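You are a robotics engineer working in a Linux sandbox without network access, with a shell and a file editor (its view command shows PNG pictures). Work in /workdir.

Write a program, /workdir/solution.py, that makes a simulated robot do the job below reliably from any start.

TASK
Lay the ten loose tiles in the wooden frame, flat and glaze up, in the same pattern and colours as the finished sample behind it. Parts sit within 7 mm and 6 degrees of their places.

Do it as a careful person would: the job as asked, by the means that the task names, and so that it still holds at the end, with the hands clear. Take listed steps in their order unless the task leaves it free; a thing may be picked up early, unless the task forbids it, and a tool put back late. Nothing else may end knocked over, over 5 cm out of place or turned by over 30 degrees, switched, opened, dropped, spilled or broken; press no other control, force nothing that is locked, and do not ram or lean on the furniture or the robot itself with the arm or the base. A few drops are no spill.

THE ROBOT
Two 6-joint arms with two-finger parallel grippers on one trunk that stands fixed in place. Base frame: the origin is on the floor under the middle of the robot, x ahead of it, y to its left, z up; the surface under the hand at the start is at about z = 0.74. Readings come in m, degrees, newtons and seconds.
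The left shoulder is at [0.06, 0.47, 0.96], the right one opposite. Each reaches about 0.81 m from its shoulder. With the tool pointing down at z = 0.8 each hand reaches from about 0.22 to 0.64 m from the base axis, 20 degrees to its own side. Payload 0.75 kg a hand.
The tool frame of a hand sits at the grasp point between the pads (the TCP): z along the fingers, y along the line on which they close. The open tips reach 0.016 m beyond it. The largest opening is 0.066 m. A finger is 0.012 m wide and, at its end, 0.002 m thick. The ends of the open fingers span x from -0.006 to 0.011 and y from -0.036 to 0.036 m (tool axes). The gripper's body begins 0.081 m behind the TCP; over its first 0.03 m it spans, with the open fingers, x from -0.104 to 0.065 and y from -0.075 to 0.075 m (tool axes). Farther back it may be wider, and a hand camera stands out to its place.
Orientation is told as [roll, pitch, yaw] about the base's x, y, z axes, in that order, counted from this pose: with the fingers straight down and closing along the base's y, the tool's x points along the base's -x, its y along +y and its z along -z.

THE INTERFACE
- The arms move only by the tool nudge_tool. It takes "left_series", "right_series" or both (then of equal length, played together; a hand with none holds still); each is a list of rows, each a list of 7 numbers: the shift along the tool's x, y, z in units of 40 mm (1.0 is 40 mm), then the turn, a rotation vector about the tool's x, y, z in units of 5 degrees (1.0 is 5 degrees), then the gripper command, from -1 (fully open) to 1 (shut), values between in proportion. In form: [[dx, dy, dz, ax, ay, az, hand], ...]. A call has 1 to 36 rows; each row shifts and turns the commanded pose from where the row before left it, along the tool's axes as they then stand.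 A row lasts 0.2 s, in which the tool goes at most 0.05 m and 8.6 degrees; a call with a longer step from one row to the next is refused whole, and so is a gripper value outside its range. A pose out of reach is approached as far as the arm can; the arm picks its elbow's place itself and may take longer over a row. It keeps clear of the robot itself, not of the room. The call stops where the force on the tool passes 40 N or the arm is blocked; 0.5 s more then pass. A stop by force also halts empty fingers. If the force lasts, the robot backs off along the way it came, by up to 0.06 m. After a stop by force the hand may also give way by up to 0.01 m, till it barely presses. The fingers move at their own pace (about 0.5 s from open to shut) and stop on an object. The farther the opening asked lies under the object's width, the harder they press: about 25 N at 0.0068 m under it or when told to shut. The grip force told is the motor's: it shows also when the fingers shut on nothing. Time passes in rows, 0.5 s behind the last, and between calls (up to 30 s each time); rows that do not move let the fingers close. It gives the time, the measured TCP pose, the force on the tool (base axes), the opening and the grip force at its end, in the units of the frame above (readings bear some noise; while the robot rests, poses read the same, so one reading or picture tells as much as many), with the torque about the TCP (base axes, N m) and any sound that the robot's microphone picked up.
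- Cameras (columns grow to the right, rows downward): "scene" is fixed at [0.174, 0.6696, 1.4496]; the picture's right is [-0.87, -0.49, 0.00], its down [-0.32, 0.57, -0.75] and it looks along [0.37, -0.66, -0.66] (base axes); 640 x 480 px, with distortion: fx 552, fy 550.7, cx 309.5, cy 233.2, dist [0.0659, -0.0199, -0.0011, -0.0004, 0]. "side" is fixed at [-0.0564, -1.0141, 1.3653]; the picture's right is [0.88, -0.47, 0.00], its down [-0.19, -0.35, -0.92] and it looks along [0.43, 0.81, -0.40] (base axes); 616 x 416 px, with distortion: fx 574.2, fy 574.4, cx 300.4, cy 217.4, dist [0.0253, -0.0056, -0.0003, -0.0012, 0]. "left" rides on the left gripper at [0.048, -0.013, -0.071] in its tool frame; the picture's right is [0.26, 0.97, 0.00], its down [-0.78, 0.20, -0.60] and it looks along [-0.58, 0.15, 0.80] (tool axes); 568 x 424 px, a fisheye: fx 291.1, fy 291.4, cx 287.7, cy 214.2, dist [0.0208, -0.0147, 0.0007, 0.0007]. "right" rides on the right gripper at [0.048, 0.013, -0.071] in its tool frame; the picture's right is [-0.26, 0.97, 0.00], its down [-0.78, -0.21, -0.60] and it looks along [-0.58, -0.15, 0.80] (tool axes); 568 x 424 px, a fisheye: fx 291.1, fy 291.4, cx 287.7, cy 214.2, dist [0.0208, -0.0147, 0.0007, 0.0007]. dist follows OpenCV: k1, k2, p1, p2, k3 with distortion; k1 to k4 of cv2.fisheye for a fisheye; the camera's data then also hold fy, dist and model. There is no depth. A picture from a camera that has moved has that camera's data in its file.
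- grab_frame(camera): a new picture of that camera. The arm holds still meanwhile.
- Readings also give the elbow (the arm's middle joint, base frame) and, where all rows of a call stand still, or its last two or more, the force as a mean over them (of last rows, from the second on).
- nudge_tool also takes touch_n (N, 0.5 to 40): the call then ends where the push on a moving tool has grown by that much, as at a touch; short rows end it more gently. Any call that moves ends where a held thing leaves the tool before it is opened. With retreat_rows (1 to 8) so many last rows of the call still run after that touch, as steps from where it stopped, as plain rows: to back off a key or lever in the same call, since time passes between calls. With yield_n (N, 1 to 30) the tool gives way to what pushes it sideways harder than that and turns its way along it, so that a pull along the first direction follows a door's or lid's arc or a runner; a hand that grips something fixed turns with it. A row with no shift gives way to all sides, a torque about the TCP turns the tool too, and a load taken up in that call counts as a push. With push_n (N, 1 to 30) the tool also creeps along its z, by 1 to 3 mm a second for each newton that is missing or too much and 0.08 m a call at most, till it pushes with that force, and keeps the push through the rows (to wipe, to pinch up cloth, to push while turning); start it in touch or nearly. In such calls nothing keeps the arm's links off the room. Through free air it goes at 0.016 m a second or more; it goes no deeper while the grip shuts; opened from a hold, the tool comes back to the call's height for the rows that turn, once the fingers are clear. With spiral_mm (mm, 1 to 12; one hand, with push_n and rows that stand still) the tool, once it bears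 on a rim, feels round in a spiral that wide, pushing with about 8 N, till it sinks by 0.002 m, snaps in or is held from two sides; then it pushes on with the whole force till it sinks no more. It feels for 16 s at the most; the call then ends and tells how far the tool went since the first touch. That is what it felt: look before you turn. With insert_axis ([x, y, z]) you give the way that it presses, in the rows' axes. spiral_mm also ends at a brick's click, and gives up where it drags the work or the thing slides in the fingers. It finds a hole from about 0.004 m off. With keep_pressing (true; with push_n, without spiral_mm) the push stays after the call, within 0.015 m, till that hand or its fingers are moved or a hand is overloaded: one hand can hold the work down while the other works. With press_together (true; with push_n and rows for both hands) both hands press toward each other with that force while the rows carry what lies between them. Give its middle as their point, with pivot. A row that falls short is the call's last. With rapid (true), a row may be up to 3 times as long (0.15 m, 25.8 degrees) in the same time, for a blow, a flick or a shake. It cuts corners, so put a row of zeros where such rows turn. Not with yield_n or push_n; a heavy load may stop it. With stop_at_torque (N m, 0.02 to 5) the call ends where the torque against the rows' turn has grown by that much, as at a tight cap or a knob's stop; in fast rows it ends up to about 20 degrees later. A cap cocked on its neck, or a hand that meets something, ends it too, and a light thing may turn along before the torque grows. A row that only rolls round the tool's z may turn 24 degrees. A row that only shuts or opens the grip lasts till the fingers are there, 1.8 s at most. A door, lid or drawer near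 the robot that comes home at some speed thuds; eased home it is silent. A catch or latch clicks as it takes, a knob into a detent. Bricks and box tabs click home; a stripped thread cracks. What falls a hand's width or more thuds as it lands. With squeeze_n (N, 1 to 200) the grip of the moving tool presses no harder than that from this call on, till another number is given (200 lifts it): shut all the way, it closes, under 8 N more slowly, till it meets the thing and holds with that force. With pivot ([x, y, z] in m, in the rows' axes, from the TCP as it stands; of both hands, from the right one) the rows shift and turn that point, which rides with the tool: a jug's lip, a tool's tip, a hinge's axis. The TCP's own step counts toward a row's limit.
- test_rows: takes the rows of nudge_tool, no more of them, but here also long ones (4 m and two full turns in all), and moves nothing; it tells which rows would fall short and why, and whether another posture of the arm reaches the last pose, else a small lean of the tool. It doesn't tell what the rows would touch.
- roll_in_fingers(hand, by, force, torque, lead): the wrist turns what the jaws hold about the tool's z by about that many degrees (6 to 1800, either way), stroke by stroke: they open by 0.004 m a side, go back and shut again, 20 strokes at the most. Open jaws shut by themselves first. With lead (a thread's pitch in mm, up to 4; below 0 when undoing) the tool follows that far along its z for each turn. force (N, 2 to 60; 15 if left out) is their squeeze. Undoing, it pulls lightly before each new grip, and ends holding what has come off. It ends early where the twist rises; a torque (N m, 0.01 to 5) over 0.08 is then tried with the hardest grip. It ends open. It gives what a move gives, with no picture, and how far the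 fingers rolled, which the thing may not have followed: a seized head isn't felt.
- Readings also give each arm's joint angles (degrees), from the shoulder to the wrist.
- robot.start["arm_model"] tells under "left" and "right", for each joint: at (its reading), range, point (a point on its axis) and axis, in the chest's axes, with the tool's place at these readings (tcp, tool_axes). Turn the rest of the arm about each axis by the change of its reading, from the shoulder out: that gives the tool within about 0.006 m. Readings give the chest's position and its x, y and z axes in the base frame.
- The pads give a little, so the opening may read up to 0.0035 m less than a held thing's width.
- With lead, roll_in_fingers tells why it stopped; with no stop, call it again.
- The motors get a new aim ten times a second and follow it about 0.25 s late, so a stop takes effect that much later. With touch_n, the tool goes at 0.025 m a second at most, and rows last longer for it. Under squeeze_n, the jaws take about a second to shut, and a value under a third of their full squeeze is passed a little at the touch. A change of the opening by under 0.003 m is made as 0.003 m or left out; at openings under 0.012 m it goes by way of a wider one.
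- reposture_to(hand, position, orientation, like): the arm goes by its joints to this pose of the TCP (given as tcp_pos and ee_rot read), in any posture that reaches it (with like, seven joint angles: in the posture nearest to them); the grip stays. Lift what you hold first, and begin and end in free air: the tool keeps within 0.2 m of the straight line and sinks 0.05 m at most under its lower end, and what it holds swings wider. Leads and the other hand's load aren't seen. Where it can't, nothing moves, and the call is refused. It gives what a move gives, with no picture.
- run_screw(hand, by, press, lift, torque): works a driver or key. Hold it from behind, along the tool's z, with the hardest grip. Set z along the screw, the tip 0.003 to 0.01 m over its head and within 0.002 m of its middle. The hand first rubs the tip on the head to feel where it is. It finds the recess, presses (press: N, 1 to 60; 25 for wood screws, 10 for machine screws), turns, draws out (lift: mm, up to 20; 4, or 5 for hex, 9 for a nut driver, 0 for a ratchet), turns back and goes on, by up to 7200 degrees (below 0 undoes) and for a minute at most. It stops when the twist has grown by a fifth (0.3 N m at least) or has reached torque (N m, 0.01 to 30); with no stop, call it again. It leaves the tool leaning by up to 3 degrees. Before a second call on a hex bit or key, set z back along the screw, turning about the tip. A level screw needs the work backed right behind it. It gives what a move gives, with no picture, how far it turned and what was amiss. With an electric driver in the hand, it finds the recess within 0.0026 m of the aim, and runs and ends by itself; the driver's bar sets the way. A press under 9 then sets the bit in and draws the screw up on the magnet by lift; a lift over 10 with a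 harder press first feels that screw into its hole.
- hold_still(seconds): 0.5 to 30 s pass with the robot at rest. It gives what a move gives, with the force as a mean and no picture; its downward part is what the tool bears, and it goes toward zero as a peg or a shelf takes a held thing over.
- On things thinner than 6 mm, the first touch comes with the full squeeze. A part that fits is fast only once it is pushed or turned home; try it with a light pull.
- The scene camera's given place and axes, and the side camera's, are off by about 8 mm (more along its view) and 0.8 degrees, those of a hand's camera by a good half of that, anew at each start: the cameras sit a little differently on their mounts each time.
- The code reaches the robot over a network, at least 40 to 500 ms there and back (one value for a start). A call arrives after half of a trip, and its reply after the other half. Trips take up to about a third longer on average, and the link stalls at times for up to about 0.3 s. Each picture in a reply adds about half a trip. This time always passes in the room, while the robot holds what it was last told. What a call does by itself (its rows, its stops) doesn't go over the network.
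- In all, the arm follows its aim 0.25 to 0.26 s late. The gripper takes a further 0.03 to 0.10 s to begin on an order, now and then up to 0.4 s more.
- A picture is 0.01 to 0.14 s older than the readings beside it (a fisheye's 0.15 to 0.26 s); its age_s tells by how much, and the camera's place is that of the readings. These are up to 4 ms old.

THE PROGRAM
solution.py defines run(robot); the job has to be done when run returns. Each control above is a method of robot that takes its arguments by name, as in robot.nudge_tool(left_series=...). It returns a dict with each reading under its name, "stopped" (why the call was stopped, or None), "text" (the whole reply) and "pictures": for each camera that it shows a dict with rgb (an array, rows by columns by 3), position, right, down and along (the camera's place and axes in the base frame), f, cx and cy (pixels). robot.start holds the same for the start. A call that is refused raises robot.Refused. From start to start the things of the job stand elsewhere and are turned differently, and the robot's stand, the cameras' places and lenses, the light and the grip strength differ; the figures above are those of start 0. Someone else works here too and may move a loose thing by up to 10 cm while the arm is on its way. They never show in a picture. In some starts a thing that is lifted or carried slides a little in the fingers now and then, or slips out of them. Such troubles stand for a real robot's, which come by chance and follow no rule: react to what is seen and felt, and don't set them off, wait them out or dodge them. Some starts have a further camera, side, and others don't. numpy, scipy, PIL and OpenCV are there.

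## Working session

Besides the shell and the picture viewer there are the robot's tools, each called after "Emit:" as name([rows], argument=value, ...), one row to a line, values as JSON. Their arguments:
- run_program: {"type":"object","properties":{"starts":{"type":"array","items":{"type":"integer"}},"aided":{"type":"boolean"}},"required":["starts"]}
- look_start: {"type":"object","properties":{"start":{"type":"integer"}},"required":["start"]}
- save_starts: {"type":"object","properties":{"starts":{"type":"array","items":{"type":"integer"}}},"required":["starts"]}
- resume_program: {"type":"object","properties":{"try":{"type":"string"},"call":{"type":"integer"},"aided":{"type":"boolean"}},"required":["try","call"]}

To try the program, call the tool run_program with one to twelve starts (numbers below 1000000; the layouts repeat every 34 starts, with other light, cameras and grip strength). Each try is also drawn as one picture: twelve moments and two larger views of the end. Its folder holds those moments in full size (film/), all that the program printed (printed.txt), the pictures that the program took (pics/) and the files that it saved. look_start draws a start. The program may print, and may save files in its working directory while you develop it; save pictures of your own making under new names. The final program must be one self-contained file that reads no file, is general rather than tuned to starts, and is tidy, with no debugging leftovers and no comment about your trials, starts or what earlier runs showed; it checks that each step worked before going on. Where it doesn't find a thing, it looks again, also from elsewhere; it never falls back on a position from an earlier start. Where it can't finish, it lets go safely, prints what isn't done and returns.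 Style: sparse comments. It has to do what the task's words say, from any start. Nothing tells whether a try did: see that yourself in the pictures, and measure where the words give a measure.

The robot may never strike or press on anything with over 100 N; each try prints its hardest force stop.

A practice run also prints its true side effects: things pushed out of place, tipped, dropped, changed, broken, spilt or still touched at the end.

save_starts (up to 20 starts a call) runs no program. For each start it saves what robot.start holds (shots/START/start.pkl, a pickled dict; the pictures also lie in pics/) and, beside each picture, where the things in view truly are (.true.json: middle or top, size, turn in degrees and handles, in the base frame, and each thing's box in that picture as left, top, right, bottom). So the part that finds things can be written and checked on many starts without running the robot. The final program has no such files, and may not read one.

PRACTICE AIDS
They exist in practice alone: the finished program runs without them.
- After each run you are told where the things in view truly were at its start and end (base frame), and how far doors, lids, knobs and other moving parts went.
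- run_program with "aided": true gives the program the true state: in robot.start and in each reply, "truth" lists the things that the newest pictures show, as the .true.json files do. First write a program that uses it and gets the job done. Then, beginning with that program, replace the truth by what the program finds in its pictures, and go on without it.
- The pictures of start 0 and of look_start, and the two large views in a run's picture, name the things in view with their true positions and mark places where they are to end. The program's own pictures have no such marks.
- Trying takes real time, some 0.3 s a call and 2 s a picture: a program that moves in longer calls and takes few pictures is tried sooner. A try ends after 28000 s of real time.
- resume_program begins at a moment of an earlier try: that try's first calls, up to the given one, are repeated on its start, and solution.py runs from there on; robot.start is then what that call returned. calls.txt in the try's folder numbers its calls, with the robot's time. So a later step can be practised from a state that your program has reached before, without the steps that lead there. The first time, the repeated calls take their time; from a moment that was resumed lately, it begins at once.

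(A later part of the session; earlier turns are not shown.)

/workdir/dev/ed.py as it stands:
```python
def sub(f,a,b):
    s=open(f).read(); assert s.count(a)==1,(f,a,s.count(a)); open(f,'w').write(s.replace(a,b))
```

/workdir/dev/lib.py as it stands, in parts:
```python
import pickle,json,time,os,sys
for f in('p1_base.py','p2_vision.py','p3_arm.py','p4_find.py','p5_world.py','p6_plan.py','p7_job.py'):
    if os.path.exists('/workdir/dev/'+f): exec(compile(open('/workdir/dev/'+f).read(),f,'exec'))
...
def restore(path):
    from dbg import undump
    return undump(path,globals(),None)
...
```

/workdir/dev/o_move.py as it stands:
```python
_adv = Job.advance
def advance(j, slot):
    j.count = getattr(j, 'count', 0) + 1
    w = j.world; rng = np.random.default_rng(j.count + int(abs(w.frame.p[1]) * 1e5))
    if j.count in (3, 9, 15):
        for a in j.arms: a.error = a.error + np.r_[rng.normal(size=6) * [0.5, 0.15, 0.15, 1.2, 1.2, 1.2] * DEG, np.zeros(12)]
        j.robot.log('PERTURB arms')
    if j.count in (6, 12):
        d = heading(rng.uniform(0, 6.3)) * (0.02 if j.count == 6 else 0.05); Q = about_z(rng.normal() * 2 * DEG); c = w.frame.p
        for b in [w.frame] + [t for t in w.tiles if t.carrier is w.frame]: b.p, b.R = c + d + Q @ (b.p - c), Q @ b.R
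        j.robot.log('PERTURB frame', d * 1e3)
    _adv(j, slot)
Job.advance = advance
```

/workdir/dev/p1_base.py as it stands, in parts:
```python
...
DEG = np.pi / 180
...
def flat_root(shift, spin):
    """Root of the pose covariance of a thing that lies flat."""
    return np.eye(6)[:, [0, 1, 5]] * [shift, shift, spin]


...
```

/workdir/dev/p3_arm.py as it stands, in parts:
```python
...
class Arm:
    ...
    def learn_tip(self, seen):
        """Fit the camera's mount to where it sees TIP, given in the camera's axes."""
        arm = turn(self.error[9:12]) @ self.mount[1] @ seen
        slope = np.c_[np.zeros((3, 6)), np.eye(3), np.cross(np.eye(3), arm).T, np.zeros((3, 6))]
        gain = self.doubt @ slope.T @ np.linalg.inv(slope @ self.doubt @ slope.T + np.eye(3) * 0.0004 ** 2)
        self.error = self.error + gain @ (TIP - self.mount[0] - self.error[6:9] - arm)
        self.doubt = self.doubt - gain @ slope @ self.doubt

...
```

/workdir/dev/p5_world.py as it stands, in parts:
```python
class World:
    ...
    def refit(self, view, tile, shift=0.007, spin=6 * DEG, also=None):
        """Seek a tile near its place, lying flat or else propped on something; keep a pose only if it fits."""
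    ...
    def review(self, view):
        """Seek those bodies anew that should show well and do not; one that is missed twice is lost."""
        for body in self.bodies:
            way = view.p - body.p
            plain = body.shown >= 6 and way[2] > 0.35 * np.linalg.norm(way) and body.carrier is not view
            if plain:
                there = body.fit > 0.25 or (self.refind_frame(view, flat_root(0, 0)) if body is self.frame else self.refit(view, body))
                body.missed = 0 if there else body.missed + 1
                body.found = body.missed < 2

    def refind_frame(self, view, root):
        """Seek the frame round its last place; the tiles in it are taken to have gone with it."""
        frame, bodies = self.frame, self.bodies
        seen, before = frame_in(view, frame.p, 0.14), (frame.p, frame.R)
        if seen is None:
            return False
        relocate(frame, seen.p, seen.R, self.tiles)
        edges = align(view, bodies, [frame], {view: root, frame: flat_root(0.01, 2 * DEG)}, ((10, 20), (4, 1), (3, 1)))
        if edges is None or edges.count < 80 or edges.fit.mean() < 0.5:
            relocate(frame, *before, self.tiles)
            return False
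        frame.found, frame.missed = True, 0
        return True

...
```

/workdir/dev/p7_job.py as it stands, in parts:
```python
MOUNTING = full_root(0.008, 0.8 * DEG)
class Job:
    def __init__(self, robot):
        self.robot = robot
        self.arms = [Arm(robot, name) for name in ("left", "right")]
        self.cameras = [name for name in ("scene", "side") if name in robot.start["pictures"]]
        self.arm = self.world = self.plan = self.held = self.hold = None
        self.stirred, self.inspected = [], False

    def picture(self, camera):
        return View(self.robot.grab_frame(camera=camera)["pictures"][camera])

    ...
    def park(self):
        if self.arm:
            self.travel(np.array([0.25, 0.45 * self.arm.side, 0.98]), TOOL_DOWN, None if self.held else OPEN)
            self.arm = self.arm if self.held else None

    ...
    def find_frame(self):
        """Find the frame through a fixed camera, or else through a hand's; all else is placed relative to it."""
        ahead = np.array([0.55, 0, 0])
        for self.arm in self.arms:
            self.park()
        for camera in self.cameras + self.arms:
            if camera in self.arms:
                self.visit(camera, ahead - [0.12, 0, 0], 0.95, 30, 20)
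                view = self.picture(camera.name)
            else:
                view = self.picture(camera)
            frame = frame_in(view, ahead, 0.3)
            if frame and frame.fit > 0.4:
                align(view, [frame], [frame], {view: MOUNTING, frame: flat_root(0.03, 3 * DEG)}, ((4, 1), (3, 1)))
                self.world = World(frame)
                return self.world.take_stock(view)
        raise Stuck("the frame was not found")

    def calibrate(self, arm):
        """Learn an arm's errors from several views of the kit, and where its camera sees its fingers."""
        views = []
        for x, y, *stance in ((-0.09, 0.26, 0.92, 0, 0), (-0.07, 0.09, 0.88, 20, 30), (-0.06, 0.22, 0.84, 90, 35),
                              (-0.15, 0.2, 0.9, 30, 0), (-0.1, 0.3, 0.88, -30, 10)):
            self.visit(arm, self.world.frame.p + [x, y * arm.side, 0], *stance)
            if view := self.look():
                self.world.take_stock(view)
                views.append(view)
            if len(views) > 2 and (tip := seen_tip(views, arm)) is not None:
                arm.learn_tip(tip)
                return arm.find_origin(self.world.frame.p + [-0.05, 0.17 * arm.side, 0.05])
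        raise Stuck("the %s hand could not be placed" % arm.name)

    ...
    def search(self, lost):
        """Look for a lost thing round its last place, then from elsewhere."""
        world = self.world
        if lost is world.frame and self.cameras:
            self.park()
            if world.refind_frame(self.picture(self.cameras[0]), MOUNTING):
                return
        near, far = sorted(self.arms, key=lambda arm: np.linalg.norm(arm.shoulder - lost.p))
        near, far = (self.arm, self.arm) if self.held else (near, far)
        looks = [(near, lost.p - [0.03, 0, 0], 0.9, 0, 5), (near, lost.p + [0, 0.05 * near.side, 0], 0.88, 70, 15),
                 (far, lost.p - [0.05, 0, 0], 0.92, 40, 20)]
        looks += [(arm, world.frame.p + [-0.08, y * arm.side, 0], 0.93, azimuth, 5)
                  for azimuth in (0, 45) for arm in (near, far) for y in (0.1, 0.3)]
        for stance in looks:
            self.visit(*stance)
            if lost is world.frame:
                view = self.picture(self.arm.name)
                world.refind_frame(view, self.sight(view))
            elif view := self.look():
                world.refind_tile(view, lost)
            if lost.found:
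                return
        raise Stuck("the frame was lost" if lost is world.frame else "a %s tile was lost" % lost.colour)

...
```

Emit:
run_program(starts=[195,110,77,105], aided=true)

```text
start 195: the program ran to its end; ended at 966 s after 628 calls; force stops 0; side effects: none; picture: runs/027_start195/film.png
truly, at the start (base frame, m): oblong tile middle [0.515, 0.245, 0.757], turned -87.0 degrees; square tile middle [0.55, 0.36, 0.757], turned -85.0 degrees; oblong tile middle [0.583, -0.192, 0.757], turned -90.0 degrees; oblong tile middle [0.685, 0.245, 0.757], turned -93.0 degrees; oblong tile middle [0.685, -0.225, 0.757], turned -88.0 degrees; oblong tile middle [0.515, -0.225, 0.757], turned -86.0 degrees; oblong tile middle [0.6, 0.245, 0.757], turned -91.0 degrees; square tile middle [0.645, 0.36, 0.757], turned -94.0 degrees; square tile middle [0.645, -0.34, 0.757], turned -87.0 degrees; square tile middle [0.54, -0.327, 0.757], turned 161.0 degrees; wooden frame middle [0.595, 0.01, 0.761], turned -90.0 degrees; tile kit board middle [0.605, 0.01, 0.746], turned -90.0 degrees
truly, at the end (base frame, m): oblong tile middle [0.518, 0.063, 0.769], turned -90.0 degrees; square tile middle [0.517, -0.013, 0.769], turned -90.0 degrees; oblong tile middle [0.648, 0.039, 0.769], turned 0.0 degrees; oblong tile middle [0.598, 0.089, 0.769], turned 0.0 degrees; oblong tile middle [0.624, -0.042, 0.769], turned -90.0 degrees; oblong tile middle [0.544, -0.067, 0.769], turned 0.0 degrees; oblong tile middle [0.573, 0.013, 0.769], turned -90.0 degrees; square tile middle [0.674, 0.089, 0.769], turned -90.0 degrees; square tile middle [0.674, -0.015, 0.769], turned -90.0 degrees; square tile middle [0.674, -0.065, 0.769], turned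 180.0 degrees
All tiles are laid.
calls 628 clock 965.6

start 110: the program ran to its end; ended at 776 s after 575 calls; force stops 0; side effects: none; picture: runs/027_start110/film.png
truly, at the start (base frame, m): oblong tile middle [0.515, 0.245, 0.757], turned -87.0 degrees; square tile middle [0.55, 0.36, 0.757], turned -85.0 degrees; oblong tile middle [0.6, -0.225, 0.757], turned -92.0 degrees; oblong tile middle [0.685, 0.245, 0.757], turned -93.0 degrees; oblong tile middle [0.685, -0.225, 0.757], turned -88.0 degrees; oblong tile middle [0.497, -0.225, 0.757], turned -175.0 degrees; oblong tile middle [0.6, 0.245, 0.757], turned -91.0 degrees; square tile middle [0.639, 0.346, 0.757], turned -100.0 degrees; square tile middle [0.626, -0.348, 0.757], turned 74.0 degrees; square tile middle [0.55, -0.34, 0.757], turned -96.0 degrees; wooden frame middle [0.595, 0.01, 0.761], turned -90.0 degrees; tile kit board middle [0.605, 0.01, 0.746], turned -90.0 degrees
truly, at the end (base frame, m): oblong tile middle [0.517, 0.063, 0.769], turned -90.0 degrees; square tile middle [0.517, -0.013, 0.769], turned -90.0 degrees; oblong tile middle [0.648, 0.038, 0.769], turned -178.0 degrees; oblong tile middle [0.596, 0.089, 0.769], turned 0.0 degrees; oblong tile middle [0.624, -0.042, 0.769], turned -90.0 degrees; oblong tile middle [0.545, -0.068, 0.769], turned 180.0 degrees; oblong tile middle [0.571, 0.012, 0.769], turned -90.0 degrees; square tile middle [0.672, 0.089, 0.769], turned -90.0 degrees; square tile middle [0.674, -0.013, 0.769], turned 90.0 degrees; square tile middle [0.674, -0.063, 0.769], turned -90.0 degrees
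All tiles are laid.
calls 575 clock 776.1

start 77: the program ran to its end; ended at 2667 s after 1265 calls; force stops 0; side effects: none; picture: runs/027_start77/film.png
truly, at the start (base frame, m): oblong tile middle [0.465, 0.195, 0.757], turned -87.0 degrees; square tile middle [0.486, 0.33, 0.757], turned -41.0 degrees; oblong tile middle [0.55, -0.275, 0.757], turned -92.0 degrees; oblong tile middle [0.635, 0.195, 0.757], turned -93.0 degrees; oblong tile middle [0.635, -0.275, 0.757], turned -88.0 degrees; oblong tile middle [0.465, -0.275, 0.757], turned -86.0 degrees; oblong tile middle [0.55, 0.195, 0.757], turned -91.0 degrees; square tile middle [0.595, 0.31, 0.757], turned -94.0 degrees; square tile middle [0.608, -0.387, 0.757], turned 8.0 degrees; square tile middle [0.5, -0.39, 0.757], turned -96.0 degrees; wooden frame middle [0.545, -0.04, 0.761], turned -90.0 degrees; tile kit board middle [0.555, -0.04, 0.746], turned -90.0 degrees
truly, at the end (base frame, m): oblong tile middle [0.465, 0.195, 0.757], turned -87.0 degrees; square tile middle [0.486, 0.33, 0.757], turned -41.0 degrees; oblong tile middle [0.598, -0.017, 0.769], turned 179.0 degrees; oblong tile middle [0.539, -0.033, 0.779], turned -6.0 degrees; oblong tile middle [0.57, -0.093, 0.769], turned -91.0 degrees; oblong tile middle [0.493, -0.118, 0.769], turned -1.0 degrees; oblong tile middle [0.518, -0.041, 0.769], turned -90.0 degrees; square tile middle [0.623, 0.036, 0.769], turned -89.0 degrees; square tile middle [0.623, -0.068, 0.769], turned -2.0 degrees; square tile middle [0.621, -0.119, 0.769], turned -90.0 degrees
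Stopped, as too many steps went wrong. Not laid: the yellow tile at row 1, column 4; the blue tile at row 1, column 3; the green tile at row 2, column 3; the white tile at row 1, column 2; the yellow tile at row 1, column 1; the green tile at row 3, column 2; the white tile at row 2, column 1; the blue tile at row 4, column 3; the green tile at row 4, column 1.
calls 1265 clock 2666.4

start 105: the program ran to its end; ended at 907 s after 466 calls; force stops 0; side effects: none; picture: runs/027_start105/film.png
truly, at the start (base frame, m): oblong tile middle [0.465, 0.245, 0.757], turned -87.0 degrees; square tile middle [0.486, 0.377, 0.757], turned 170.0 degrees; oblong tile middle [0.55, -0.225, 0.757], turned -92.0 degrees; oblong tile middle [0.635, 0.245, 0.757], turned -93.0 degrees; oblong tile middle [0.645, -0.261, 0.757], turned -14.0 degrees; oblong tile middle [0.465, -0.225, 0.757], turned -86.0 degrees; oblong tile middle [0.55, 0.245, 0.757], turned -91.0 degrees; square tile middle [0.595, 0.36, 0.757], turned -94.0 degrees; square tile middle [0.595, -0.34, 0.757], turned -87.0 degrees; square tile middle [0.5, -0.34, 0.757], turned -96.0 degrees; wooden frame middle [0.545, 0.01, 0.761], turned -90.0 degrees; tile kit board middle [0.555, 0.01, 0.746], turned -90.0 degrees
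truly, at the end (base frame, m): oblong tile middle [0.47, 0.066, 0.769], turned -91.0 degrees; square tile middle [0.468, -0.01, 0.769], turned -180.0 degrees; oblong tile middle [0.6, 0.041, 0.769], turned -1.0 degrees; oblong tile middle [0.551, 0.093, 0.769], turned -1.0 degrees; oblong tile middle [0.575, -0.039, 0.769], turned 89.0 degrees; oblong tile middle [0.494, -0.061, 0.769], turned 0.0 degrees; oblong tile middle [0.523, 0.016, 0.769], turned -91.0 degrees; square tile middle [0.626, 0.092, 0.769], turned -91.0 degrees; square tile middle [0.625, -0.009, 0.769], turned 179.0 degrees; square tile middle [0.625, -0.065, 0.769], turned -91.0 degrees
All tiles are laid.
calls 466 clock 907.0
```

```bash
cd /workdir/dev; python3 ev.py 027 | cut -c1-260; awk '/PERTURB frame/{f++} f==2' ../runs/027_start77/log.txt | cut -c1-150 | grep -vE "landing|RECOVER" | sed -n '1,12p;40,100p'
```

```text
027_start77 pick 8 push 5 search 115 insp 0 nofit 2 frame ([0.545, -0.041], -90.0) {'something has moved': 114}
     worst 397.5 mm 41 deg tilt 11 dz 26 FAIL [1265 2666s] END cpu 214.88
027_start105 pick 13 push 11 search 8 insp 1 nofit 5 frame ([0.547, 0.014], -91.0) {'something has moved': 5, 'the tile lies otherwise than': 2, 'the held thing left the tool': 1}
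     worst 4.4 mm 1 deg tilt 0 dz 0 OK [466 907s] END cpu 86.76
027_start110 pick 12 push 19 search 5 insp 1 nofit 4 frame ([0.596, 0.01], -90.0) {'the tile lies otherwise than': 2, 'something has moved': 1}
     worst 5.0 mm 2 deg tilt 0 dz 0 OK [575 776s] END cpu 91.42
027_start195 pick 14 push 24 search 5 insp 1 nofit 3 frame ([0.595, 0.01], -90.0) {'the fingers did not get down': 1, 'the tile lies otherwise than': 3, 'something has moved': 3}
     worst 5.0 mm 0 deg tilt 0 dz 0 OK [628 966s] END cpu 90.44
[266 442s] PERTURB frame [4.6, 49.8, 0.0]
[266 442s] PUSH left W2#2(93.0,182.0,-7.0 y85.2 t0.0 fit0.98/17) true+(-5.0,54.0,0.0 y2.8 t0) az-22 lean37 cost 0.32 dir177 len5.0 at [39.0, -25.0, 0.
[268 444s]   look l fit 0.43 tip [134.1, 218.4, 35.9] W2#2(93.6,181.9,-7.0 y85.7 t0.0 fit0.97/16) true+(-5.6,54.1,0.0 y2.3 t0)
[273 450s]   look l fit 0.53 tip [135.8, 218.3, -6.7] W2#2(93.2,181.9,-7.0 y86.1 t0.0 fit0.62/39) true+(-5.2,54.1,0.0 y1.9 t0)
[277 456s]   look l fit 0.46 tip [126.0, 222.6, 39.1] W2#2(92.4,181.7,-7.0 y87.0 t0.0 fit0.91/20) true+(-5.4,54.3,0.0 y2.0 t0)
[277 456s] SEARCH Y1#8(78.2,81.1,5.0 y1.4 t0.0 fit0.20/6)LOST true+(-0.2,-4.1,0.0 y-0.4 t0)
[279 460s]   look l fit 0.53 tip [-15.9, 183.3, 148.1]
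[281 467s]   look l fit 0.51 tip [42.5, 163.1, 114.4]
[281 467s]   -> Y1#8(88.6,76.4,5.0 y0.1 t0.0 fit0.73/17) true+(-10.6,0.6,0.0 y0.9 t0)
[281 467s] SEARCH W2#2(96.4,182.9,-7.0 y87.3 t0.0 fit0.06/16)LOST true+(-9.4,53.1,0.0 y1.7 t0)
[283 472s]   look l fit 0.61 tip [32.0, 204.2, 136.0]
[283 472s]   -> W2#2(95.5,238.4,-7.0 y87.3 t0.0 fit0.06/16) true+(-8.5,-2.4,0.0 y1.7 t0)
[335 562s] UPSET something has moved
[335 562s]   look l fit 0.50 tip [-0.2, 80.6, 25.9] W2#2(1.0,80.4,21.1 y180.3 t0.6 fit0.82/24) true+(-27.0,-65.4,8.9 y-3.3 t7)
[335 562s]   misfit [16.35, 0.27]
[336 565s] SEARCH frame(0.0,0.0,0.0 y0.0 t0.0 fit0.12/24)LOST
[338 571s]   -> frame(0.0,0.0,0.0 y0.0 t0.0 fit0.12/24)
[338 571s] SET the white tile at row 2, column 1 slot [0.0, 78.0, 5.0] hold [1.86, -0.37, 4.49] gap 49.0
[340 577s]   look l fit 0.47 tip [-4.8, 83.7, 36.9] W2#2(-3.7,83.4,32.1 y180.2 t0.6 fit0.77/24) true+(-26.3,-65.4,8.9 y-3.2 t7)
[343 581s] UPSET something has moved
[343 581s]   look l fit 0.42 tip [-2.6, 81.6, 23.6] W2#2(-1.4,81.2,19.2 y180.3 t0.9 fit0.62/24) true+(-27.6,-65.2,6.8 y-3.3 t7)
[343 581s]   misfit [14.6, 0.3]
[344 584s] SEARCH frame(0.0,0.0,0.0 y0.0 t0.0 fit0.15/36)LOST
[346 590s]   -> frame(0.0,0.0,0.0 y0.0 t0.0 fit0.15/36)
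[346 590s] SET the white tile at row 2, column 1 slot [0.0, 78.0, 5.0] hold [1.83, -0.45, 4.41] gap 49.0
[348 596s]   look l fit 0.46 tip [-5.8, 79.7, 36.2] W2#2(-4.8,79.4,31.4 y180.1 t0.8 fit0.77/24) true+(-26.2,-64.4,8.6 y-3.1 t7)
[351 600s] UPSET something has moved
[351 600s]   look l fit 0.42 tip [-2.2, 81.3, 23.9] W2#2(-1.1,81.0,19.6 y180.6 t0.8 fit0.58/24) true+(-25.9,-65.0,6.4 y-3.6 t7)
[351 600s]   misfit [14.97, 0.55]
[352 603s] SEARCH frame(0.0,0.0,0.0 y0.0 t0.0 fit0.20/36)LOST
[354 609s]   -> frame(0.0,0.0,0.0 y0.0 t0.0 fit0.20/36)
[354 609s] SET the white tile at row 2, column 1 slot [0.0, 78.0, 5.0] hold [1.79, -0.43, 4.36] gap 49.0
[356 615s]   look l fit 0.47 tip [-4.4, 81.0, 35.7] W2#2(-3.3,80.6,30.9 y180.0 t0.6 fit0.78/24) true+(-24.7,-64.6,8.1 y-3.0 t7)
[359 619s] UPSET something has moved
[359 619s]   look l fit 0.45 tip [-2.5, 80.9, 24.6] W2#2(-1.3,80.5,20.1 y180.0 t1.0 fit0.65/24) true+(-25.7,-64.5,6.9 y-3.0 t7)
[359 619s]   misfit [15.34, 0.0]
[360 622s] SEARCH frame(0.0,0.0,0.0 y0.0 t0.0 fit0.08/28)LOST
[362 628s]   -> frame(0.0,0.0,0.0 y0.0 t0.0 fit0.08/28)
[362 628s] SET the white tile at row 2, column 1 slot [0.0, 78.0, 5.0] hold [1.84, -0.44, 4.42] gap 49.0
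[364 634s]   look l fit 0.47 tip [-6.2, 81.7, 36.5] W2#2(-5.1,81.2,31.8 y179.8 t0.6 fit0.77/24) true+(-23.9,-64.2,7.2 y-3.8 t7)
[366 637s] UPSET something has moved
[366 637s]   look l fit 0.42 tip [-3.2, 81.6, 23.9] W2#2(-2.0,81.3,19.5 y180.3 t0.6 fit0.57/24) true+(-25.0,-65.3,5.5 y-3.3 t7)
[366 637s]   misfit [15.03, 0.25]
[367 639s] SEARCH frame(0.0,0.0,0.0 y0.0 t0.0 fit0.21/37)LOST
[369 645s]   -> frame(0.0,0.0,0.0 y0.0 t0.0 fit0.21/37)
[369 645s] SET the white tile at row 2, column 1 slot [0.0, 78.0, 5.0] hold [1.8, -0.41, 4.36] gap 49.0
[371 652s]   look l fit 0.47 tip [-6.3, 79.8, 35.8] W2#2(-5.3,79.4,31.1 y179.9 t0.8 fit0.78/24) true+(-23.7,-64.4,6.9 y-2.9 t7)
[373 654s] UPSET something has moved
[373 654s]   look l fit 0.46 tip [-2.4, 81.4, 24.2] W2#2(-1.2,81.0,19.9 y179.9 t1.1 fit0.66/24) true+(-24.8,-64.0,6.1 y-2.9 t7)
[373 654s]   misfit [15.21, 0.12]
[374 657s] SEARCH frame(0.0,0.0,0.0 y0.0 t0.0 fit0.06/27)LOST
[376 663s]   -> frame(0.0,0.0,0.0 y0.0 t0.0 fit0.06/27)
[376 663s] SET the white tile at row 2, column 1 slot [0.0, 78.0, 5.0] hold [1.83, -0.45, 4.37] gap 49.0
[378 670s]   look l fit 0.46 tip [-4.8, 81.2, 38.3] W2#2(-3.8,80.8,33.7 y179.9 t0.4 fit0.76/24) true+(-23.2,-64.8,7.3 y-2.9 t8)
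[382 674s] UPSET something has moved
[382 674s]   look l fit 0.46 tip [-2.4, 81.6, 24.7] W2#2(-1.1,81.3,20.3 y180.1 t0.4 fit0.74/24) true+(-24.9,-65.3,5.7 y-3.1 t8)
[382 674s]   misfit [15.66, 0.05]
[383 677s] SEARCH frame(0.0,0.0,0.0 y0.0 t0.0 fit0.07/23)LOST
[385 683s]   -> frame(0.0,0.0,0.0 y0.0 t0.0 fit0.07/23)
[385 683s] SET the white tile at row 2, column 1 slot [0.0, 78.0, 5.0] hold [1.84, -0.43, 4.4] gap 49.0
[387 690s]   look l fit 0.47 tip [-4.7, 81.2, 35.7] W2#2(-3.7,80.8,30.9 y180.1 t0.5 fit0.78/24) true+(-24.3,-65.8,7.1 y-3.1 t8)
[390 693s] UPSET something has moved
[390 693s]   look l fit 0.42 tip [-3.4, 81.8, 23.7] W2#2(-2.2,81.5,19.3 y180.2 t0.5 fit0.58/24) true+(-24.8,-66.5,5.7 y-3.2 t7)
[390 693s]   misfit [14.88, 0.25]
[391 696s] SEARCH frame(0.0,0.0,0.0 y0.0 t0.0 fit0.22/37)LOST
[393 702s]   -> frame(0.0,0.0,0.0 y0.0 t0.0 fit0.22/37)
[393 702s] SET the white tile at row 2, column 1 slot [0.0, 78.0, 5.0] hold [1.81, -0.42, 4.33] gap 49.0
[395 709s]   look l fit 0.48 tip [-6.1, 83.0, 36.5] W2#2(-5.0,82.6,31.8 y180.2 t0.6 fit0.77/24) true+(-24.0,-66.6,8.2 y-3.2 t8)
[399 714s] UPSET something has moved
[399 714s]   look l fit 0.45 tip [1.9, 81.4, 24.1] W2#2(3.0,81.1,19.7 y179.8 t0.6 fit0.77/24) true+(-25.0,-68.1,6.3 y-3.8 t8)
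[399 714s]   misfit [15.36, 0.2]
[400 716s] SEARCH frame(0.0,0.0,0.0 y0.0 t0.0 fit0.19/25)LOST
[402 722s]   -> frame(0.0,0.0,0.0 y0.0 t0.0 fit0.19/25)
```

```bash
cd /workdir/dev; cat > tmp_e.py <<'E'
from ed import sub
sub('p5_world.py','''                there = body.fit > 0.25 or (self.refind_frame(view, flat_root(0, 0)) if body is self.frame else self.refit(view, body))
''','''                there = body.fit > 0.25 or body is not self.frame and self.refit(view, body)
''')
sub('p7_job.py','''        self.stirred, self.inspected = [], False
''','''        self.stirred, self.calibration, self.inspected = [], {}, False
''')
sub('p7_job.py','''                arm.learn_tip(tip)
''','''                arm.learn_tip(tip)
                self.calibration[arm] = arm.error, arm.doubt
''')
sub('p7_job.py','''        if lost is world.frame and self.cameras:
            self.park()
            if world.refind_frame(self.picture(self.cameras[0]), MOUNTING):
                return
''','''        if lost is world.frame:
            for arm in self.arms:  # what the arms have learnt since may be what lost it
                arm.error, arm.doubt = self.calibration[arm]
            self.park()
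            if self.cameras and world.refind_frame(self.picture(self.cameras[0]), MOUNTING):
                return
''')
E
python3 tmp_e.py; sed -n '/def review/,/def refind_frame/p' p5_world.py; cat > tmp_v.py <<'E'
from lib import *
import glob
for run in sorted(glob.glob('/workdir/runs/025_*')):
    X=[]
    for f in sorted(glob.glob(run+'/l[0-9]*.pkl')):
        j=restore(f)[0]; F=j.world.frame
        if F.shown>=6 and F.fit<0.25 and F.fit>0: X.append((f[-7:-4],round(F.fit,2),F.shown,F.missed))
    print(run[-8:],X)
E
python3 tmp_v.py | sed 's/np.float64//g' | cut -c1-700
```

```text
    def review(self, view):
        """Seek those bodies anew that should show well and do not; one that is missed twice is lost."""
        for body in self.bodies:
            way = view.p - body.p
            plain = body.shown >= 6 and way[2] > 0.35 * np.linalg.norm(way) and body.carrier is not view
            if plain:
                there = body.fit > 0.25 or body is not self.frame and self.refit(view, body)
                body.missed = 0 if there else body.missed + 1
                body.found = body.missed < 2

    def refind_frame(self, view, root):
start116 [('327', (0.24), 10, 0), ('338', (0.2), 11, 0), ('349', (0.21), 10, 0), ('353', (0.25), 9, 0), ('358', (0.22), 9, 0), ('363', (0.24), 10, 0), ('369', (0.19), 10, 0)]
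start127 [('216', (0.13), 81, 0), ('241', (0.11), 47, 0), ('278', (0.19), 19, 1), ('287', (0.04), 9, 0), ('291', (0.04), 8, 0), ('292', (0.1), 39, 0), ('294', (0.09), 38, 1), ('295', (0.07), 52, 1), ('298', (0.03), 65, 0), ('318', (0.01), 13, 0), ('337', (0.23), 10, 0), ('338', (0.07), 10, 0), ('340', (0.06), 10, 0), ('346', (0.06), 36, 0), ('351', (0.07), 35, 1), ('352', (0.12), 26, 1), ('357', (0.15), 28, 1), ('368', (0.12), 32, 0), ('369', (0.07), 17, 0), ('391', (0.24), 6, 0), ('407', (0.22), 10, 0), ('453', (0.16), 28, 1), ('551', (0.02), 8, 0), ('554', (0.04), 9, 0), ('556', (0.13), 33, 1), ('568', (0.08), 23, 0), ('570', (0.13), 27, 0)]
start161 [('290', (0.24), 78, 1), ('291', (0.1), 88, 1), ('393', (0.18), 10, 0)]
_start59 [('202', (0.21), 90, 0), ('208', (0.1), 70, 0), ('213', (0.21), 65, 0), ('214', (0.16), 73, 0), ('216', (0.16), 74, 1), ('217', (0.14), 53, 1), ('334', (0.04), 8, 0), ('339', (0.04), 12, 0)]
_start93 [('217', (0.2), 83, 0), ('222', (0.2), 63, 0), ('223', (0.16), 86, 0), ('257', (0.13), 46, 0), ('302', (0.02), 10, 0), ('319', (0.03), 9, 0)]
_start95 [('233', (0.16), 7, 0), ('240', (0.2), 9, 0), ('249', (0.02), 7, 0)]
```

```bash
cd /workdir/dev; cat > tmp_e.py <<'E'
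from ed import sub
sub('p5_world.py','''            plain = body.shown >= 6 and way[2] > 0.35 * np.linalg.norm(way) and body.carrier is not view
            if plain:
''','''            if body.shown >= (15 if body is self.frame else 6) and way[2] > 0.35 * np.linalg.norm(way) and body.carrier is not view:
''')
sub('p5_world.py','frame: flat_root(0.01, 2 * DEG)}','frame: flat_root(0.03, 3 * DEG)}')
E
python3 tmp_e.py; ./b.sh h1.py o_move.py
```

```text
(no output)
```

Emit:
run_program(starts=[77,111,120,126], aided=true)

```text
start 77: the program ran to its end; ended at 625 s after 375 calls; force stops 0; side effects: none; picture: runs/028_start77/film.png
truly, at the start (base frame, m): oblong tile middle [0.465, 0.195, 0.757], turned -87.0 degrees; square tile middle [0.486, 0.33, 0.757], turned -41.0 degrees; oblong tile middle [0.55, -0.275, 0.757], turned -92.0 degrees; oblong tile middle [0.635, 0.195, 0.757], turned -93.0 degrees; oblong tile middle [0.635, -0.275, 0.757], turned -88.0 degrees; oblong tile middle [0.465, -0.275, 0.757], turned -86.0 degrees; oblong tile middle [0.55, 0.195, 0.757], turned -91.0 degrees; square tile middle [0.595, 0.31, 0.757], turned -94.0 degrees; square tile middle [0.608, -0.387, 0.757], turned 8.0 degrees; square tile middle [0.5, -0.39, 0.757], turned -96.0 degrees; wooden frame middle [0.545, -0.04, 0.761], turned -90.0 degrees; tile kit board middle [0.555, -0.04, 0.746], turned -90.0 degrees
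truly, at the end (base frame, m): oblong tile middle [0.468, 0.011, 0.769], turned -90.0 degrees; square tile middle [0.468, -0.067, 0.769], turned 0.0 degrees; oblong tile middle [0.598, -0.017, 0.769], turned 180.0 degrees; oblong tile middle [0.548, 0.038, 0.769], turned 1.0 degrees; oblong tile middle [0.574, -0.092, 0.769], turned -90.0 degrees; oblong tile middle [0.493, -0.119, 0.769], turned 0.0 degrees; oblong tile middle [0.522, -0.043, 0.769], turned -90.0 degrees; square tile middle [0.624, 0.036, 0.769], turned -89.0 degrees; square tile middle [0.624, -0.068, 0.769], turned 0.0 degrees; square tile middle [0.624, -0.118, 0.769], turned -90.0 degrees
All tiles are laid.
calls 375 clock 624.6

start 111: the program ran to its end; ended at 685 s after 481 calls; force stops 0; side effects: none; picture: runs/028_start111/film.png
truly, at the start (base frame, m): oblong tile middle [0.465, 0.195, 0.757], turned -87.0 degrees; square tile middle [0.486, 0.33, 0.757], turned -41.0 degrees; oblong tile middle [0.55, -0.275, 0.757], turned -92.0 degrees; oblong tile middle [0.635, 0.195, 0.757], turned -93.0 degrees; oblong tile middle [0.635, -0.275, 0.757], turned -88.0 degrees; oblong tile middle [0.465, -0.275, 0.757], turned -86.0 degrees; oblong tile middle [0.55, 0.195, 0.757], turned -91.0 degrees; square tile middle [0.595, 0.31, 0.757], turned -94.0 degrees; square tile middle [0.608, -0.387, 0.757], turned 8.0 degrees; square tile middle [0.5, -0.39, 0.757], turned -96.0 degrees; wooden frame middle [0.545, -0.04, 0.761], turned -90.0 degrees; tile kit board middle [0.555, -0.04, 0.746], turned -90.0 degrees
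truly, at the end (base frame, m): oblong tile middle [0.468, 0.011, 0.769], turned -90.0 degrees; square tile middle [0.467, -0.066, 0.769], turned 0.0 degrees; oblong tile middle [0.598, -0.018, 0.769], turned 180.0 degrees; oblong tile middle [0.548, 0.037, 0.769], turned 1.0 degrees; oblong tile middle [0.574, -0.093, 0.769], turned -90.0 degrees; oblong tile middle [0.492, -0.118, 0.769], turned 0.0 degrees; oblong tile middle [0.522, -0.042, 0.769], turned -90.0 degrees; square tile middle [0.623, 0.037, 0.769], turned -89.0 degrees; square tile middle [0.624, -0.069, 0.769], turned 0.0 degrees; square tile middle [0.624, -0.119, 0.769], turned -90.0 degrees
All tiles are laid.
calls 481 clock 685.1

start 120: the program ran to its end; ended at 697 s after 528 calls; force stops 0; side effects: none; picture: runs/028_start120/film.png
truly, at the start (base frame, m): oblong tile middle [0.465, 0.195, 0.757], turned -87.0 degrees; square tile middle [0.5, 0.31, 0.757], turned -85.0 degrees; oblong tile middle [0.55, -0.275, 0.757], turned -92.0 degrees; oblong tile middle [0.635, 0.195, 0.757], turned -93.0 degrees; oblong tile middle [0.635, -0.275, 0.757], turned -88.0 degrees; oblong tile middle [0.449, -0.282, 0.757], turned 85.0 degrees; oblong tile middle [0.55, 0.195, 0.757], turned -91.0 degrees; square tile middle [0.595, 0.31, 0.757], turned -94.0 degrees; square tile middle [0.596, -0.377, 0.757], turned -174.0 degrees; square tile middle [0.5, -0.39, 0.757], turned -96.0 degrees; wooden frame middle [0.545, -0.04, 0.761], turned -90.0 degrees; tile kit board middle [0.555, -0.04, 0.746], turned -90.0 degrees
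truly, at the end (base frame, m): oblong tile middle [0.468, 0.013, 0.769], turned -90.0 degrees; square tile middle [0.469, -0.069, 0.769], turned -90.0 degrees; oblong tile middle [0.598, -0.017, 0.769], turned 180.0 degrees; oblong tile middle [0.547, 0.038, 0.769], turned 0.0 degrees; oblong tile middle [0.574, -0.093, 0.769], turned -90.0 degrees; oblong tile middle [0.494, -0.119, 0.769], turned 0.0 degrees; oblong tile middle [0.522, -0.043, 0.769], turned -91.0 degrees; square tile middle [0.624, 0.036, 0.769], turned -90.0 degrees; square tile middle [0.624, -0.068, 0.769], turned 180.0 degrees; square tile middle [0.624, -0.119, 0.769], turned -90.0 degrees
All tiles are laid.
calls 528 clock 697.4

start 126: the program ran to its end; ended at 839 s after 578 calls; force stops 0; side effects: none; picture: runs/028_start126/film.png
truly, at the start (base frame, m): oblong tile middle [0.515, 0.245, 0.757], turned -87.0 degrees; square tile middle [0.55, 0.36, 0.757], turned -85.0 degrees; oblong tile middle [0.6, -0.225, 0.757], turned -92.0 degrees; oblong tile middle [0.685, 0.245, 0.757], turned -93.0 degrees; oblong tile middle [0.685, -0.225, 0.757], turned -88.0 degrees; oblong tile middle [0.515, -0.225, 0.757], turned -86.0 degrees; oblong tile middle [0.6, 0.245, 0.757], turned -91.0 degrees; square tile middle [0.645, 0.36, 0.757], turned -94.0 degrees; square tile middle [0.645, -0.34, 0.757], turned -87.0 degrees; square tile middle [0.55, -0.34, 0.757], turned -96.0 degrees; wooden frame middle [0.595, 0.01, 0.761], turned -90.0 degrees; tile kit board middle [0.605, 0.01, 0.746], turned -90.0 degrees
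truly, at the end (base frame, m): oblong tile middle [0.518, 0.062, 0.769], turned -90.0 degrees; square tile middle [0.519, -0.014, 0.769], turned -89.0 degrees; oblong tile middle [0.648, 0.038, 0.769], turned 1.0 degrees; oblong tile middle [0.598, 0.089, 0.769], turned 0.0 degrees; oblong tile middle [0.624, -0.041, 0.769], turned -90.0 degrees; oblong tile middle [0.544, -0.066, 0.769], turned 0.0 degrees; oblong tile middle [0.573, 0.013, 0.769], turned -89.0 degrees; square tile middle [0.674, 0.089, 0.769], turned -89.0 degrees; square tile middle [0.674, -0.013, 0.769], turned -90.0 degrees; square tile middle [0.675, -0.065, 0.769], turned -90.0 degrees
All tiles are laid.
calls 578 clock 838.9
```

```bash
cd /workdir/dev; python3 ev.py 028 | cut -c1-220; mkdir -p old/v28; cp p?_*.py old/v28/; cat p4_find.py; sed -n '90,200p' p1_base.py
```

```text
028_start77 pick 10 push 7 search 3 insp 1 nofit 4 frame ([0.545, -0.04], -90.0) {'the tile lies otherwise than': 3, 'something has moved': 2}
     worst 4.2 mm 1 deg tilt 0 dz 0 OK [375 625s] END cpu 51.21
028_start111 pick 12 push 12 search 8 insp 1 nofit 3 frame ([0.545, -0.04], -90.0) {'the tile lies otherwise than': 2, 'the fingers are not round th': 1, 'something has moved': 3}
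     worst 4.1 mm 1 deg tilt 0 dz 0 OK [481 685s] END cpu 77.43
028_start120 pick 18 push 10 search 9 insp 1 nofit 27 frame ([0.545, -0.04], -90.0) {'the tile lies otherwise than': 5, 'the fingers are not round th': 1, 'the held thing left the tool': 2, 'the grasp failed': 1, 'the ti
     worst 4.2 mm 1 deg tilt 0 dz 0 OK [528 697s] END cpu 82.77
028_start126 pick 13 push 17 search 7 insp 1 nofit 2 frame ([0.596, 0.01], -90.0) {'something has moved': 4, 'the held thing left the tool': 1}
     worst 4.2 mm 1 deg tilt 0 dz 0 OK [578 839s] END cpu 77.13
def grid(a, b):
    return np.stack(np.meshgrid(a, b, indexing="ij"), -1).reshape(-1, 2)


def visible_tones(view, bodies, points):
    distance = np.linalg.norm(points - view.p, axis=1)
    clear = view.shows(points) & (cast(view.p, (points - view.p) / distance[:, None], bodies)[0] > distance - 0.002)
    return tone(sample(view.rgb, view.pixels(points)[None])[0])[clear]


def wood_tone(view, bodies, frame):
    """The board's tone, which serves as the picture's white balance; None if little of it shows."""
    flat = grid(np.linspace(-0.13, 0.13, 14), np.linspace(-0.4, 0.4, 40))
    tones = visible_tones(view, bodies, frame.p + np.c_[flat, np.full(len(flat), BOARD_Z - FLOOR_Z)] @ frame.R.T)
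    return np.median(tones, 0) if len(tones) > 30 else None


def hues_of(chroma, white=0.36):
    """How much of each glaze's colour a chroma shows; white gets a fixed share."""
    size = np.linalg.norm(GLAZES, axis=1)
    along = chroma @ GLAZES.T / size
    across = np.sqrt(np.maximum((chroma ** 2).sum(-1)[..., None] - along ** 2, 0))
    return np.insert(np.clip((along - across) / size, 0, 1), 0, white, axis=-1)


def tile_hues(view, bodies, tile, wood):
    """Hues of a tile's top and of those sides that show large enough, and the top's tone."""
    flat = grid(np.linspace(-0.75, 0.75, 7), np.linspace(-0.75, 0.75, 5))
    top = visible_tones(view, bodies, tile.p + (np.c_[flat, np.ones(len(flat))] * tile.half) @ tile.R.T)
    if len(top) < 12:
        return hues_of(np.zeros(2)), None
    hues = np.percentile(hues_of(top[:, 1:] - wood[1:] + WOOD), 60, axis=0)
    for k in range(4):
        line = heading(k * np.pi / 2) + np.linspace(-0.7, 0.7, 9)[:, None] * heading((k + 1) * np.pi / 2)
        line = tile.p + (line * tile.half + UP * 0.001) @ tile.R.T
        side = visible_tones(view, bodies, line)
        if len(side) > 6 and np.linalg.norm(view.pixels(line[4]) - view.pixels(line[4] + UP * THICK)) > 9:
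            hues = np.maximum(hues, 0.6 * hues_of(np.median(side, 0)[1:] - wood[1:] + WOOD))
    return hues, np.median(top, 0)


def edge_maps(view, centre, yaw, span, cell, length):
    """Tone steps across x and across y, averaged along that length, on a level plane seen from above."""
    n, k = int(2 * span / cell) | 1, int(length / cell) | 1
    u = (np.arange(n) - n // 2) * cell
    px = view.pixels(centre + np.c_[grid(u, u), np.zeros(n * n)] @ about_z(yaw).T).reshape(n, n, 2)
    tones, hidden = tone(sample(cv2.GaussianBlur(view.rgb, (0, 0), 0.7), px)), sample(view.hidden, px, 1)
    for angle in np.arange(0, 90, 5):
        M = cv2.getRotationMatrix2D((n // 2, n // 2), -float(angle), 1)
        turned, blind = cv2.warpAffine(tones, M, (n, n)), cv2.warpAffine(hidden, M, (n, n), borderValue=1)
        maps = []
        for axis, box in enumerate(((k, 1), (1, k))):
            step = sum(np.roll(turned, -d, axis) - np.roll(turned, d, axis) for d in (1, 2)) / 2
            maps.append(cv2.blur(step * (cv2.blur(blind, (5, 5)) < 0.01)[..., None], box))
        yield yaw + angle * DEG, maps


def peaks(score, least, yaw, centre, cell):
    spots = np.argwhere((score > least) & (score == cv2.dilate(score, np.ones((15, 15), np.uint8))))
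    return [(score[i, j], centre + about_z(yaw) @ [(i - len(score) // 2) * cell, (j - len(score) // 2) * cell, 0])
            for i, j in spots]


def frame_in(view, centre, span):
    """The best fitting frame within that span of a place, or None."""
    cell, found, centre = 0.004, [], np.r_[centre[:2], RAIL_Z]
    step = tone(PAINT["rail"][0]) - tone(PAINT["floor"][0])
    inner, outer = round(FRAME_IN / cell), round(FRAME_OUT / cell)
    for yaw, maps in edge_maps(view, centre, 0, span + FRAME_OUT, cell, 0.18):
        sides = []
        for axis, sign in itertools.product((0, 1), (1, -1)):
            inward = cv2.dilate(sign * maps[axis] @ step, np.ones((3, 3), np.uint8))
            outward = cv2.dilate(-sign * maps[axis] @ step, np.ones((3, 3), np.uint8))
            sides.append(np.clip(np.minimum(np.roll(inward, -sign * inner, axis), 1.5 * np.roll(outward, -sign * outer, axis))
                                 / (step @ step), 0, 0.8))
        found += [(*spot, yaw) for spot in peaks(np.mean(sides, 0), 0.2, yaw, centre, cell)]
    best = None
    for _, p, yaw in sorted(found, key=lambda spot: -spot[0])[:4]:
        frame = Frame(p, wrap(yaw, np.pi / 2))
        edges = align(view, [frame], [frame], {frame: flat_root(0.005, 3 * DEG)}, ((10, 10), (4, 1), (3, 1)))
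        if edges and edges.count > 80:
            frame.fit, frame.shown = edges.fit.mean(), edges.count
            if best is None or frame.fit > best.fit:
                best = frame
    return best


def tile_spots(view, board, height):
    """Places over the board, turns and cell counts where the view shows the outline of a tile's top at that height."""
    cell, found, centre = 0.0025, [], np.r_[board.p[:2], height]
    half = round(WIDTH / 2 / cell)
    for yaw, maps in edge_maps(view, centre, 0, BOARD_HALF[1] + 0.06, cell, 0.036):
        steps = [np.tanh(np.sqrt(np.einsum("ijk,ijk->ij", m, m)) / 0.17) for m in maps]
        shapes = [(1, yaw, 0, [np.roll(steps[axis], d, axis) for axis in (0, 1) for d in (half, -half)])]
        for axis in (0, 1):
            sides = [np.roll(steps[axis], d, axis) for d in (2 * half, -2 * half)]
            sides += [np.roll(steps[1 - axis], (d, e), (0, 1)) for d in (half, -half) for e in (half, -half)]
            shapes.append((2, yaw + axis * np.pi / 2, 0.5 * steps[axis], sides))
        inside = 0.3 * np.maximum(*steps)
        for cells, long_way, seam, sides in shapes:
            score = (np.mean(sides, 0) + np.min(sides, 0)) / 2 - np.maximum(seam, inside)
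            found += [(*spot, long_way, cells) for spot in peaks(score, 0.38, yaw, centre, cell)
                      if (np.abs(board.local(spot[1])) < BOARD_HALF + 0.02)[:2].all()]
    kept = []
    for spot in sorted(found, key=lambda spot: -spot[0]):
        if all(np.linalg.norm(spot[1] - other[1]) > 0.012 or spot[3] != other[3] for other in kept):
            kept.append(spot)
    return kept[:24]


def read_sample(view, frame, wood):
    """Hues of the sample's cells and the strength of the seams below and right of them; None if not in view."""
    def spread(u, v, yaw):
        return (u[..., None] * np.array([np.cos(SAMPLE_SLOPE), 0, np.sin(SAMPLE_SLOPE)])
                + v[..., None] * np.array([0.0, 1.0, 0.0])) @ about_z(yaw).T

    tones = tone(cv2.GaussianBlur(view.rgb, (0, 0), 0.7))
    steep = np.sqrt(sum((cv2.Sobel(tones, -1, *d) ** 2).sum(2) for d in ((1, 0), (0, 1))))
    steep = cv2.GaussianBlur(np.tanh(steep / 0.3) * (1 - view.hidden), (0, 0), 1)
    middles = ((CELLS - 1) / 2 - np.arange(CELLS)) * PITCH
    lines, runs = (CELLS / 2 - np.arange(CELLS + 1)) * PITCH, (middles[:, None] + [-0.012, 0.012]).ravel()
    on, off = (np.vstack([grid(a, runs), grid(runs, a)]) for a in (lines, middles))
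    weights = np.r_[np.full(len(on), 1 / len(on)), np.full(len(off), -1 / len(off))]
    centre, yaw = np.r_[frame.p[:2] + [0.25, 0], SAMPLE_Z], 0
    for shifts, spins in ((grid(np.arange(-0.08, 0.081, 0.006), np.arange(-0.15, 0.151, 0.004)), np.arange(-12, 13, 4)),
                          (grid(*[np.arange(-0.006, 0.007, 0.0015)] * 2), np.arange(-3, 3.1, 1))):
        centres, turns = centre + np.c_[shifts, np.zeros(len(shifts))], yaw + spins * DEG
        scores = np.array([sample(steep, view.pixels(centres[:, None] + spread(*np.vstack([on, off]).T, a))) @ weights
                           for a in turns])
        i, j = np.unravel_index(scores.argmax(), scores.shape)
        centre, yaw = centres[j], turns[i]
    cells = grid(middles, middles)[:, None] + grid(*[np.linspace(-0.016, 0.016, 4)] * 2)
    cells = centre + spread(cells[..., 0], cells[..., 1], yaw)
    if scores.max() < 0.46 or view.shows(cells.reshape(-1, 3)).mean() < 0.97:
        return None
    chroma = sample(tones, view.pixels(cells))[..., 1:] - wood[1:] + WOOD
    seams = [[sample(steep, view.pixels(centre + spread(*(grid(middles, middles) + side).T, yaw))[None])[0]
              for side in sides] for sides in ([(-PITCH / 2, d) for d in (-0.015, 0, 0.015)],
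                                               [(d, -PITCH / 2) for d in (-0.015, 0, 0.015)])]
    return np.median(hues_of(chroma, 0.22), axis=1), np.median(seams, axis=1)


def best_pattern(hues, seams, tiles):
    """Slots with these tiles in them, coloured and arranged to agree best with the tiles' and the sample's hues and its seams."""
    @functools.cache
    def fill(free, stock):
        if not free:
            return 0, ()
        cell, options = min(free), [(-np.inf, ())]
        shapes = [((cell,), 0), ((cell, cell + CELLS), seams[0][cell])]
        shapes += [((cell, cell + 1), seams[1][cell])] if (cell + 1) % CELLS else []
        for (cells, seam), tile in itertools.product(shapes, tiles):
            if tile in stock and len(cells) == tile.cells and free.issuperset(cells):
                agreement = sum(hues[cell] + tile.hues for cell in cells)
                score, rest = fill(free.difference(cells), stock - {tile})
                options.append((score + agreement.max() - seam, ((cells, COLOURS[agreement.argmax()], tile), *rest)))
        return max(options, key=lambda option: option[0])

    return [Slot(*part) for part in fill(frozenset(range(CELLS ** 2)), frozenset(tiles))[1]]


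def seen_tip(views, arm):
    """Where a hand's camera sees TIP between the open fingers, in its own axes; None if they do not stand out."""
    view, ends = views[-1], []
    view.p, view.R = arm.mount
    brightest = np.max([other.rgb.max(2) for other in views], axis=0)
    for side in (-1, 1):
        corner = view.pixels(TIP + [0, side * arm.gap / 2, 0]).astype(int) - 55
        patch = brightest[corner[1]:corner[1] + 110, corner[0]:corner[0] + 110]
        patch = cv2.resize(patch, None, fx=4, fy=4, interpolation=cv2.INTER_CUBIC)
        limit = np.mean(np.percentile(patch, (5, 5, 75)))
        dark = cv2.morphologyEx((patch < limit).astype(np.uint8), cv2.MORPH_OPEN, np.ones((5, 5), np.uint8))
        _, labels, stats, _ = cv2.connectedComponentsWithStats(dark)
        finger = np.argwhere(labels == 1 + stats[1:, cv2.CC_STAT_AREA].argmax())[:, ::-1]
        ends.append((finger[(finger @ [0.6 * side, 1]).argmin()] + 0.5) / 4 - 0.5 + corner)
    rays = view.rays(ends)
    ranges, residue = np.linalg.lstsq(np.c_[-rays[0], rays[1]], [0, arm.gap, 0], rcond=None)[:2]
    tip = ranges @ rays / 2
    return tip @ view.R if residue[0] < 0.002 ** 2 and np.linalg.norm(view.p + tip - TIP) < 0.02 else None
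    """Points on the fingers and on the gripper's body, in tool axes from TIP."""
    fingers = [(x, side * (opening / 2 + y), 0.016 - back)
               for back in np.r_[0:0.015:pitch, 0.015:0.06:4 * pitch] for side in (1, -1)
               for x in (-0.1 * back, 0.0105 + 0.29 * back) for y in (0, 0.0015 + 0.23 * back)]
    ends = [(x, side * (opening / 2 + 0.0015), 0.016) for x in np.arange(pitch / 2, 0.01, pitch / 2) for side in (1, -1)]
    body = [(x, y, -0.081) for x in (-0.104, 0.065) for y in np.linspace(-0.075, 0.075, 7)]
    return np.array(fingers + ends + body) - TIP


def gaps(points, boxes):
    """For each box (middle, axes, half sizes), how far each point stays beside or above it."""
    out = np.ones((len(boxes), *points.shape[:-1]))
    for i, (p, R, half) in enumerate(boxes):
        x, y, z = np.moveaxis((points - p) @ R, -1, 0)
        out[i] = np.maximum(np.maximum(np.abs(x) - half[0], np.abs(y) - half[1]), z - half[2])
    return out


def clearance(points, boxes):
    """The least gap of each set of points to the boxes."""
    return gaps(points, boxes).min(axis=(0, -1), initial=1)


class Body:
    """A rigid thing made of boxes, each (middle, half sizes, paint) in the thing's own axes."""

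    def __init__(self, p, yaw, parts):
        self.p, self.R, self.parts = np.array(p, float), about_z(yaw), parts
        self.carrier, self.fit, self.shown, self.missed = None, 0.0, 0, 0
        self.found = self.flat = True

    @property
    def yaw(self):
        return bearing(self.R[:, 0])

    @property
    def tilt(self):
        return np.arccos(min(self.R[2, 2], 1))

    def local(self, points):
        return (points - self.p) @ self.R

    def place(self, points):
        return self.p + points @ self.R.T

    def boxes(self):
        return [(self.place(middle), self.R, half) for middle, half, _ in self.parts]


class Tile(Body):
    def __init__(self, p, yaw, colour, cells):
        self.cells, self.hues, self.votes = cells, np.zeros(len(COLOURS)), 0.0
        self.half = np.array([WIDTH + (cells - 1) * PITCH, WIDTH, THICK]) / 2
        super().__init__(p, yaw, [(np.zeros(3), self.half, colour)])
        self.period = cells * np.pi / 2
        self.corners = CORNERS * self.half
        ring = self.corners[[0, 2, 6, 4, 0]] * LEVEL
        self.rim = np.vstack([np.linspace(a, b, round(np.abs(a - b).max() / 0.005), False) for a, b in zip(ring, ring[1:])])

    @property
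    def colour(self):
        return self.parts[0][2]

    def become(self, seen):
        self.p, self.R, self.flat, self.carrier, self.found, self.missed = seen.p, seen.R, seen.flat, seen.carrier, True, 0

    def paint(self, hues):
        """Glare only ever pales a glaze, so the strongest hue seen counts."""
        self.hues = np.maximum(self.hues, hues)
        self.parts = [(np.zeros(3), self.half, COLOURS[self.hues.argmax()])]


class Frame(Body):
    def __init__(self, p, yaw):
        backer, rail, band = (FLOOR_Z - BOARD_Z) / 2, (RAIL_Z - FLOOR_Z) / 2, (FRAME_OUT - FRAME_IN) / 2
        parts = [(-UP * backer, np.array([FRAME_OUT, FRAME_OUT, backer]), "floor")]
        for k in range(4):
            half = [FRAME_OUT, band, rail] if k % 2 else [band, FRAME_OUT, rail]
            parts.append((heading(k * np.pi / 2) * (FRAME_IN + band) + UP * rail, np.array(half), "rail"))
        super().__init__([*p[:2], FLOOR_Z], yaw, parts)


class Slot:
    """A tile's place in the pattern, in the frame's axes."""

    def __init__(self, cells, colour, tile):
        self.spots = np.array([divmod(cell, CELLS) for cell in cells])
        self.cells, self.colour = len(cells), colour
        self.middle = np.r_[((CELLS - 1) / 2 - self.spots.mean(0)) * PITCH, THICK / 2]
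        self.half = np.r_[WIDTH + np.ptp(self.spots, axis=0) * PITCH, THICK] / 2
        self.yaw = np.pi / 2 if self.half[1] > self.half[0] else 0.0
        self.tile, self.done, self.tries, self.widened = tile, False, 0, []

    def __str__(self):
        return "the %s tile at row %d, column %d" % (self.colour, *self.spots[0] + 1)

    def borders(self, other, way):
        """Whether the other slot lies right beside this one, that way."""
        return other is not self and any((spot == other.spots).all(1).any() for spot in self.spots - np.round(way[:2]))
```

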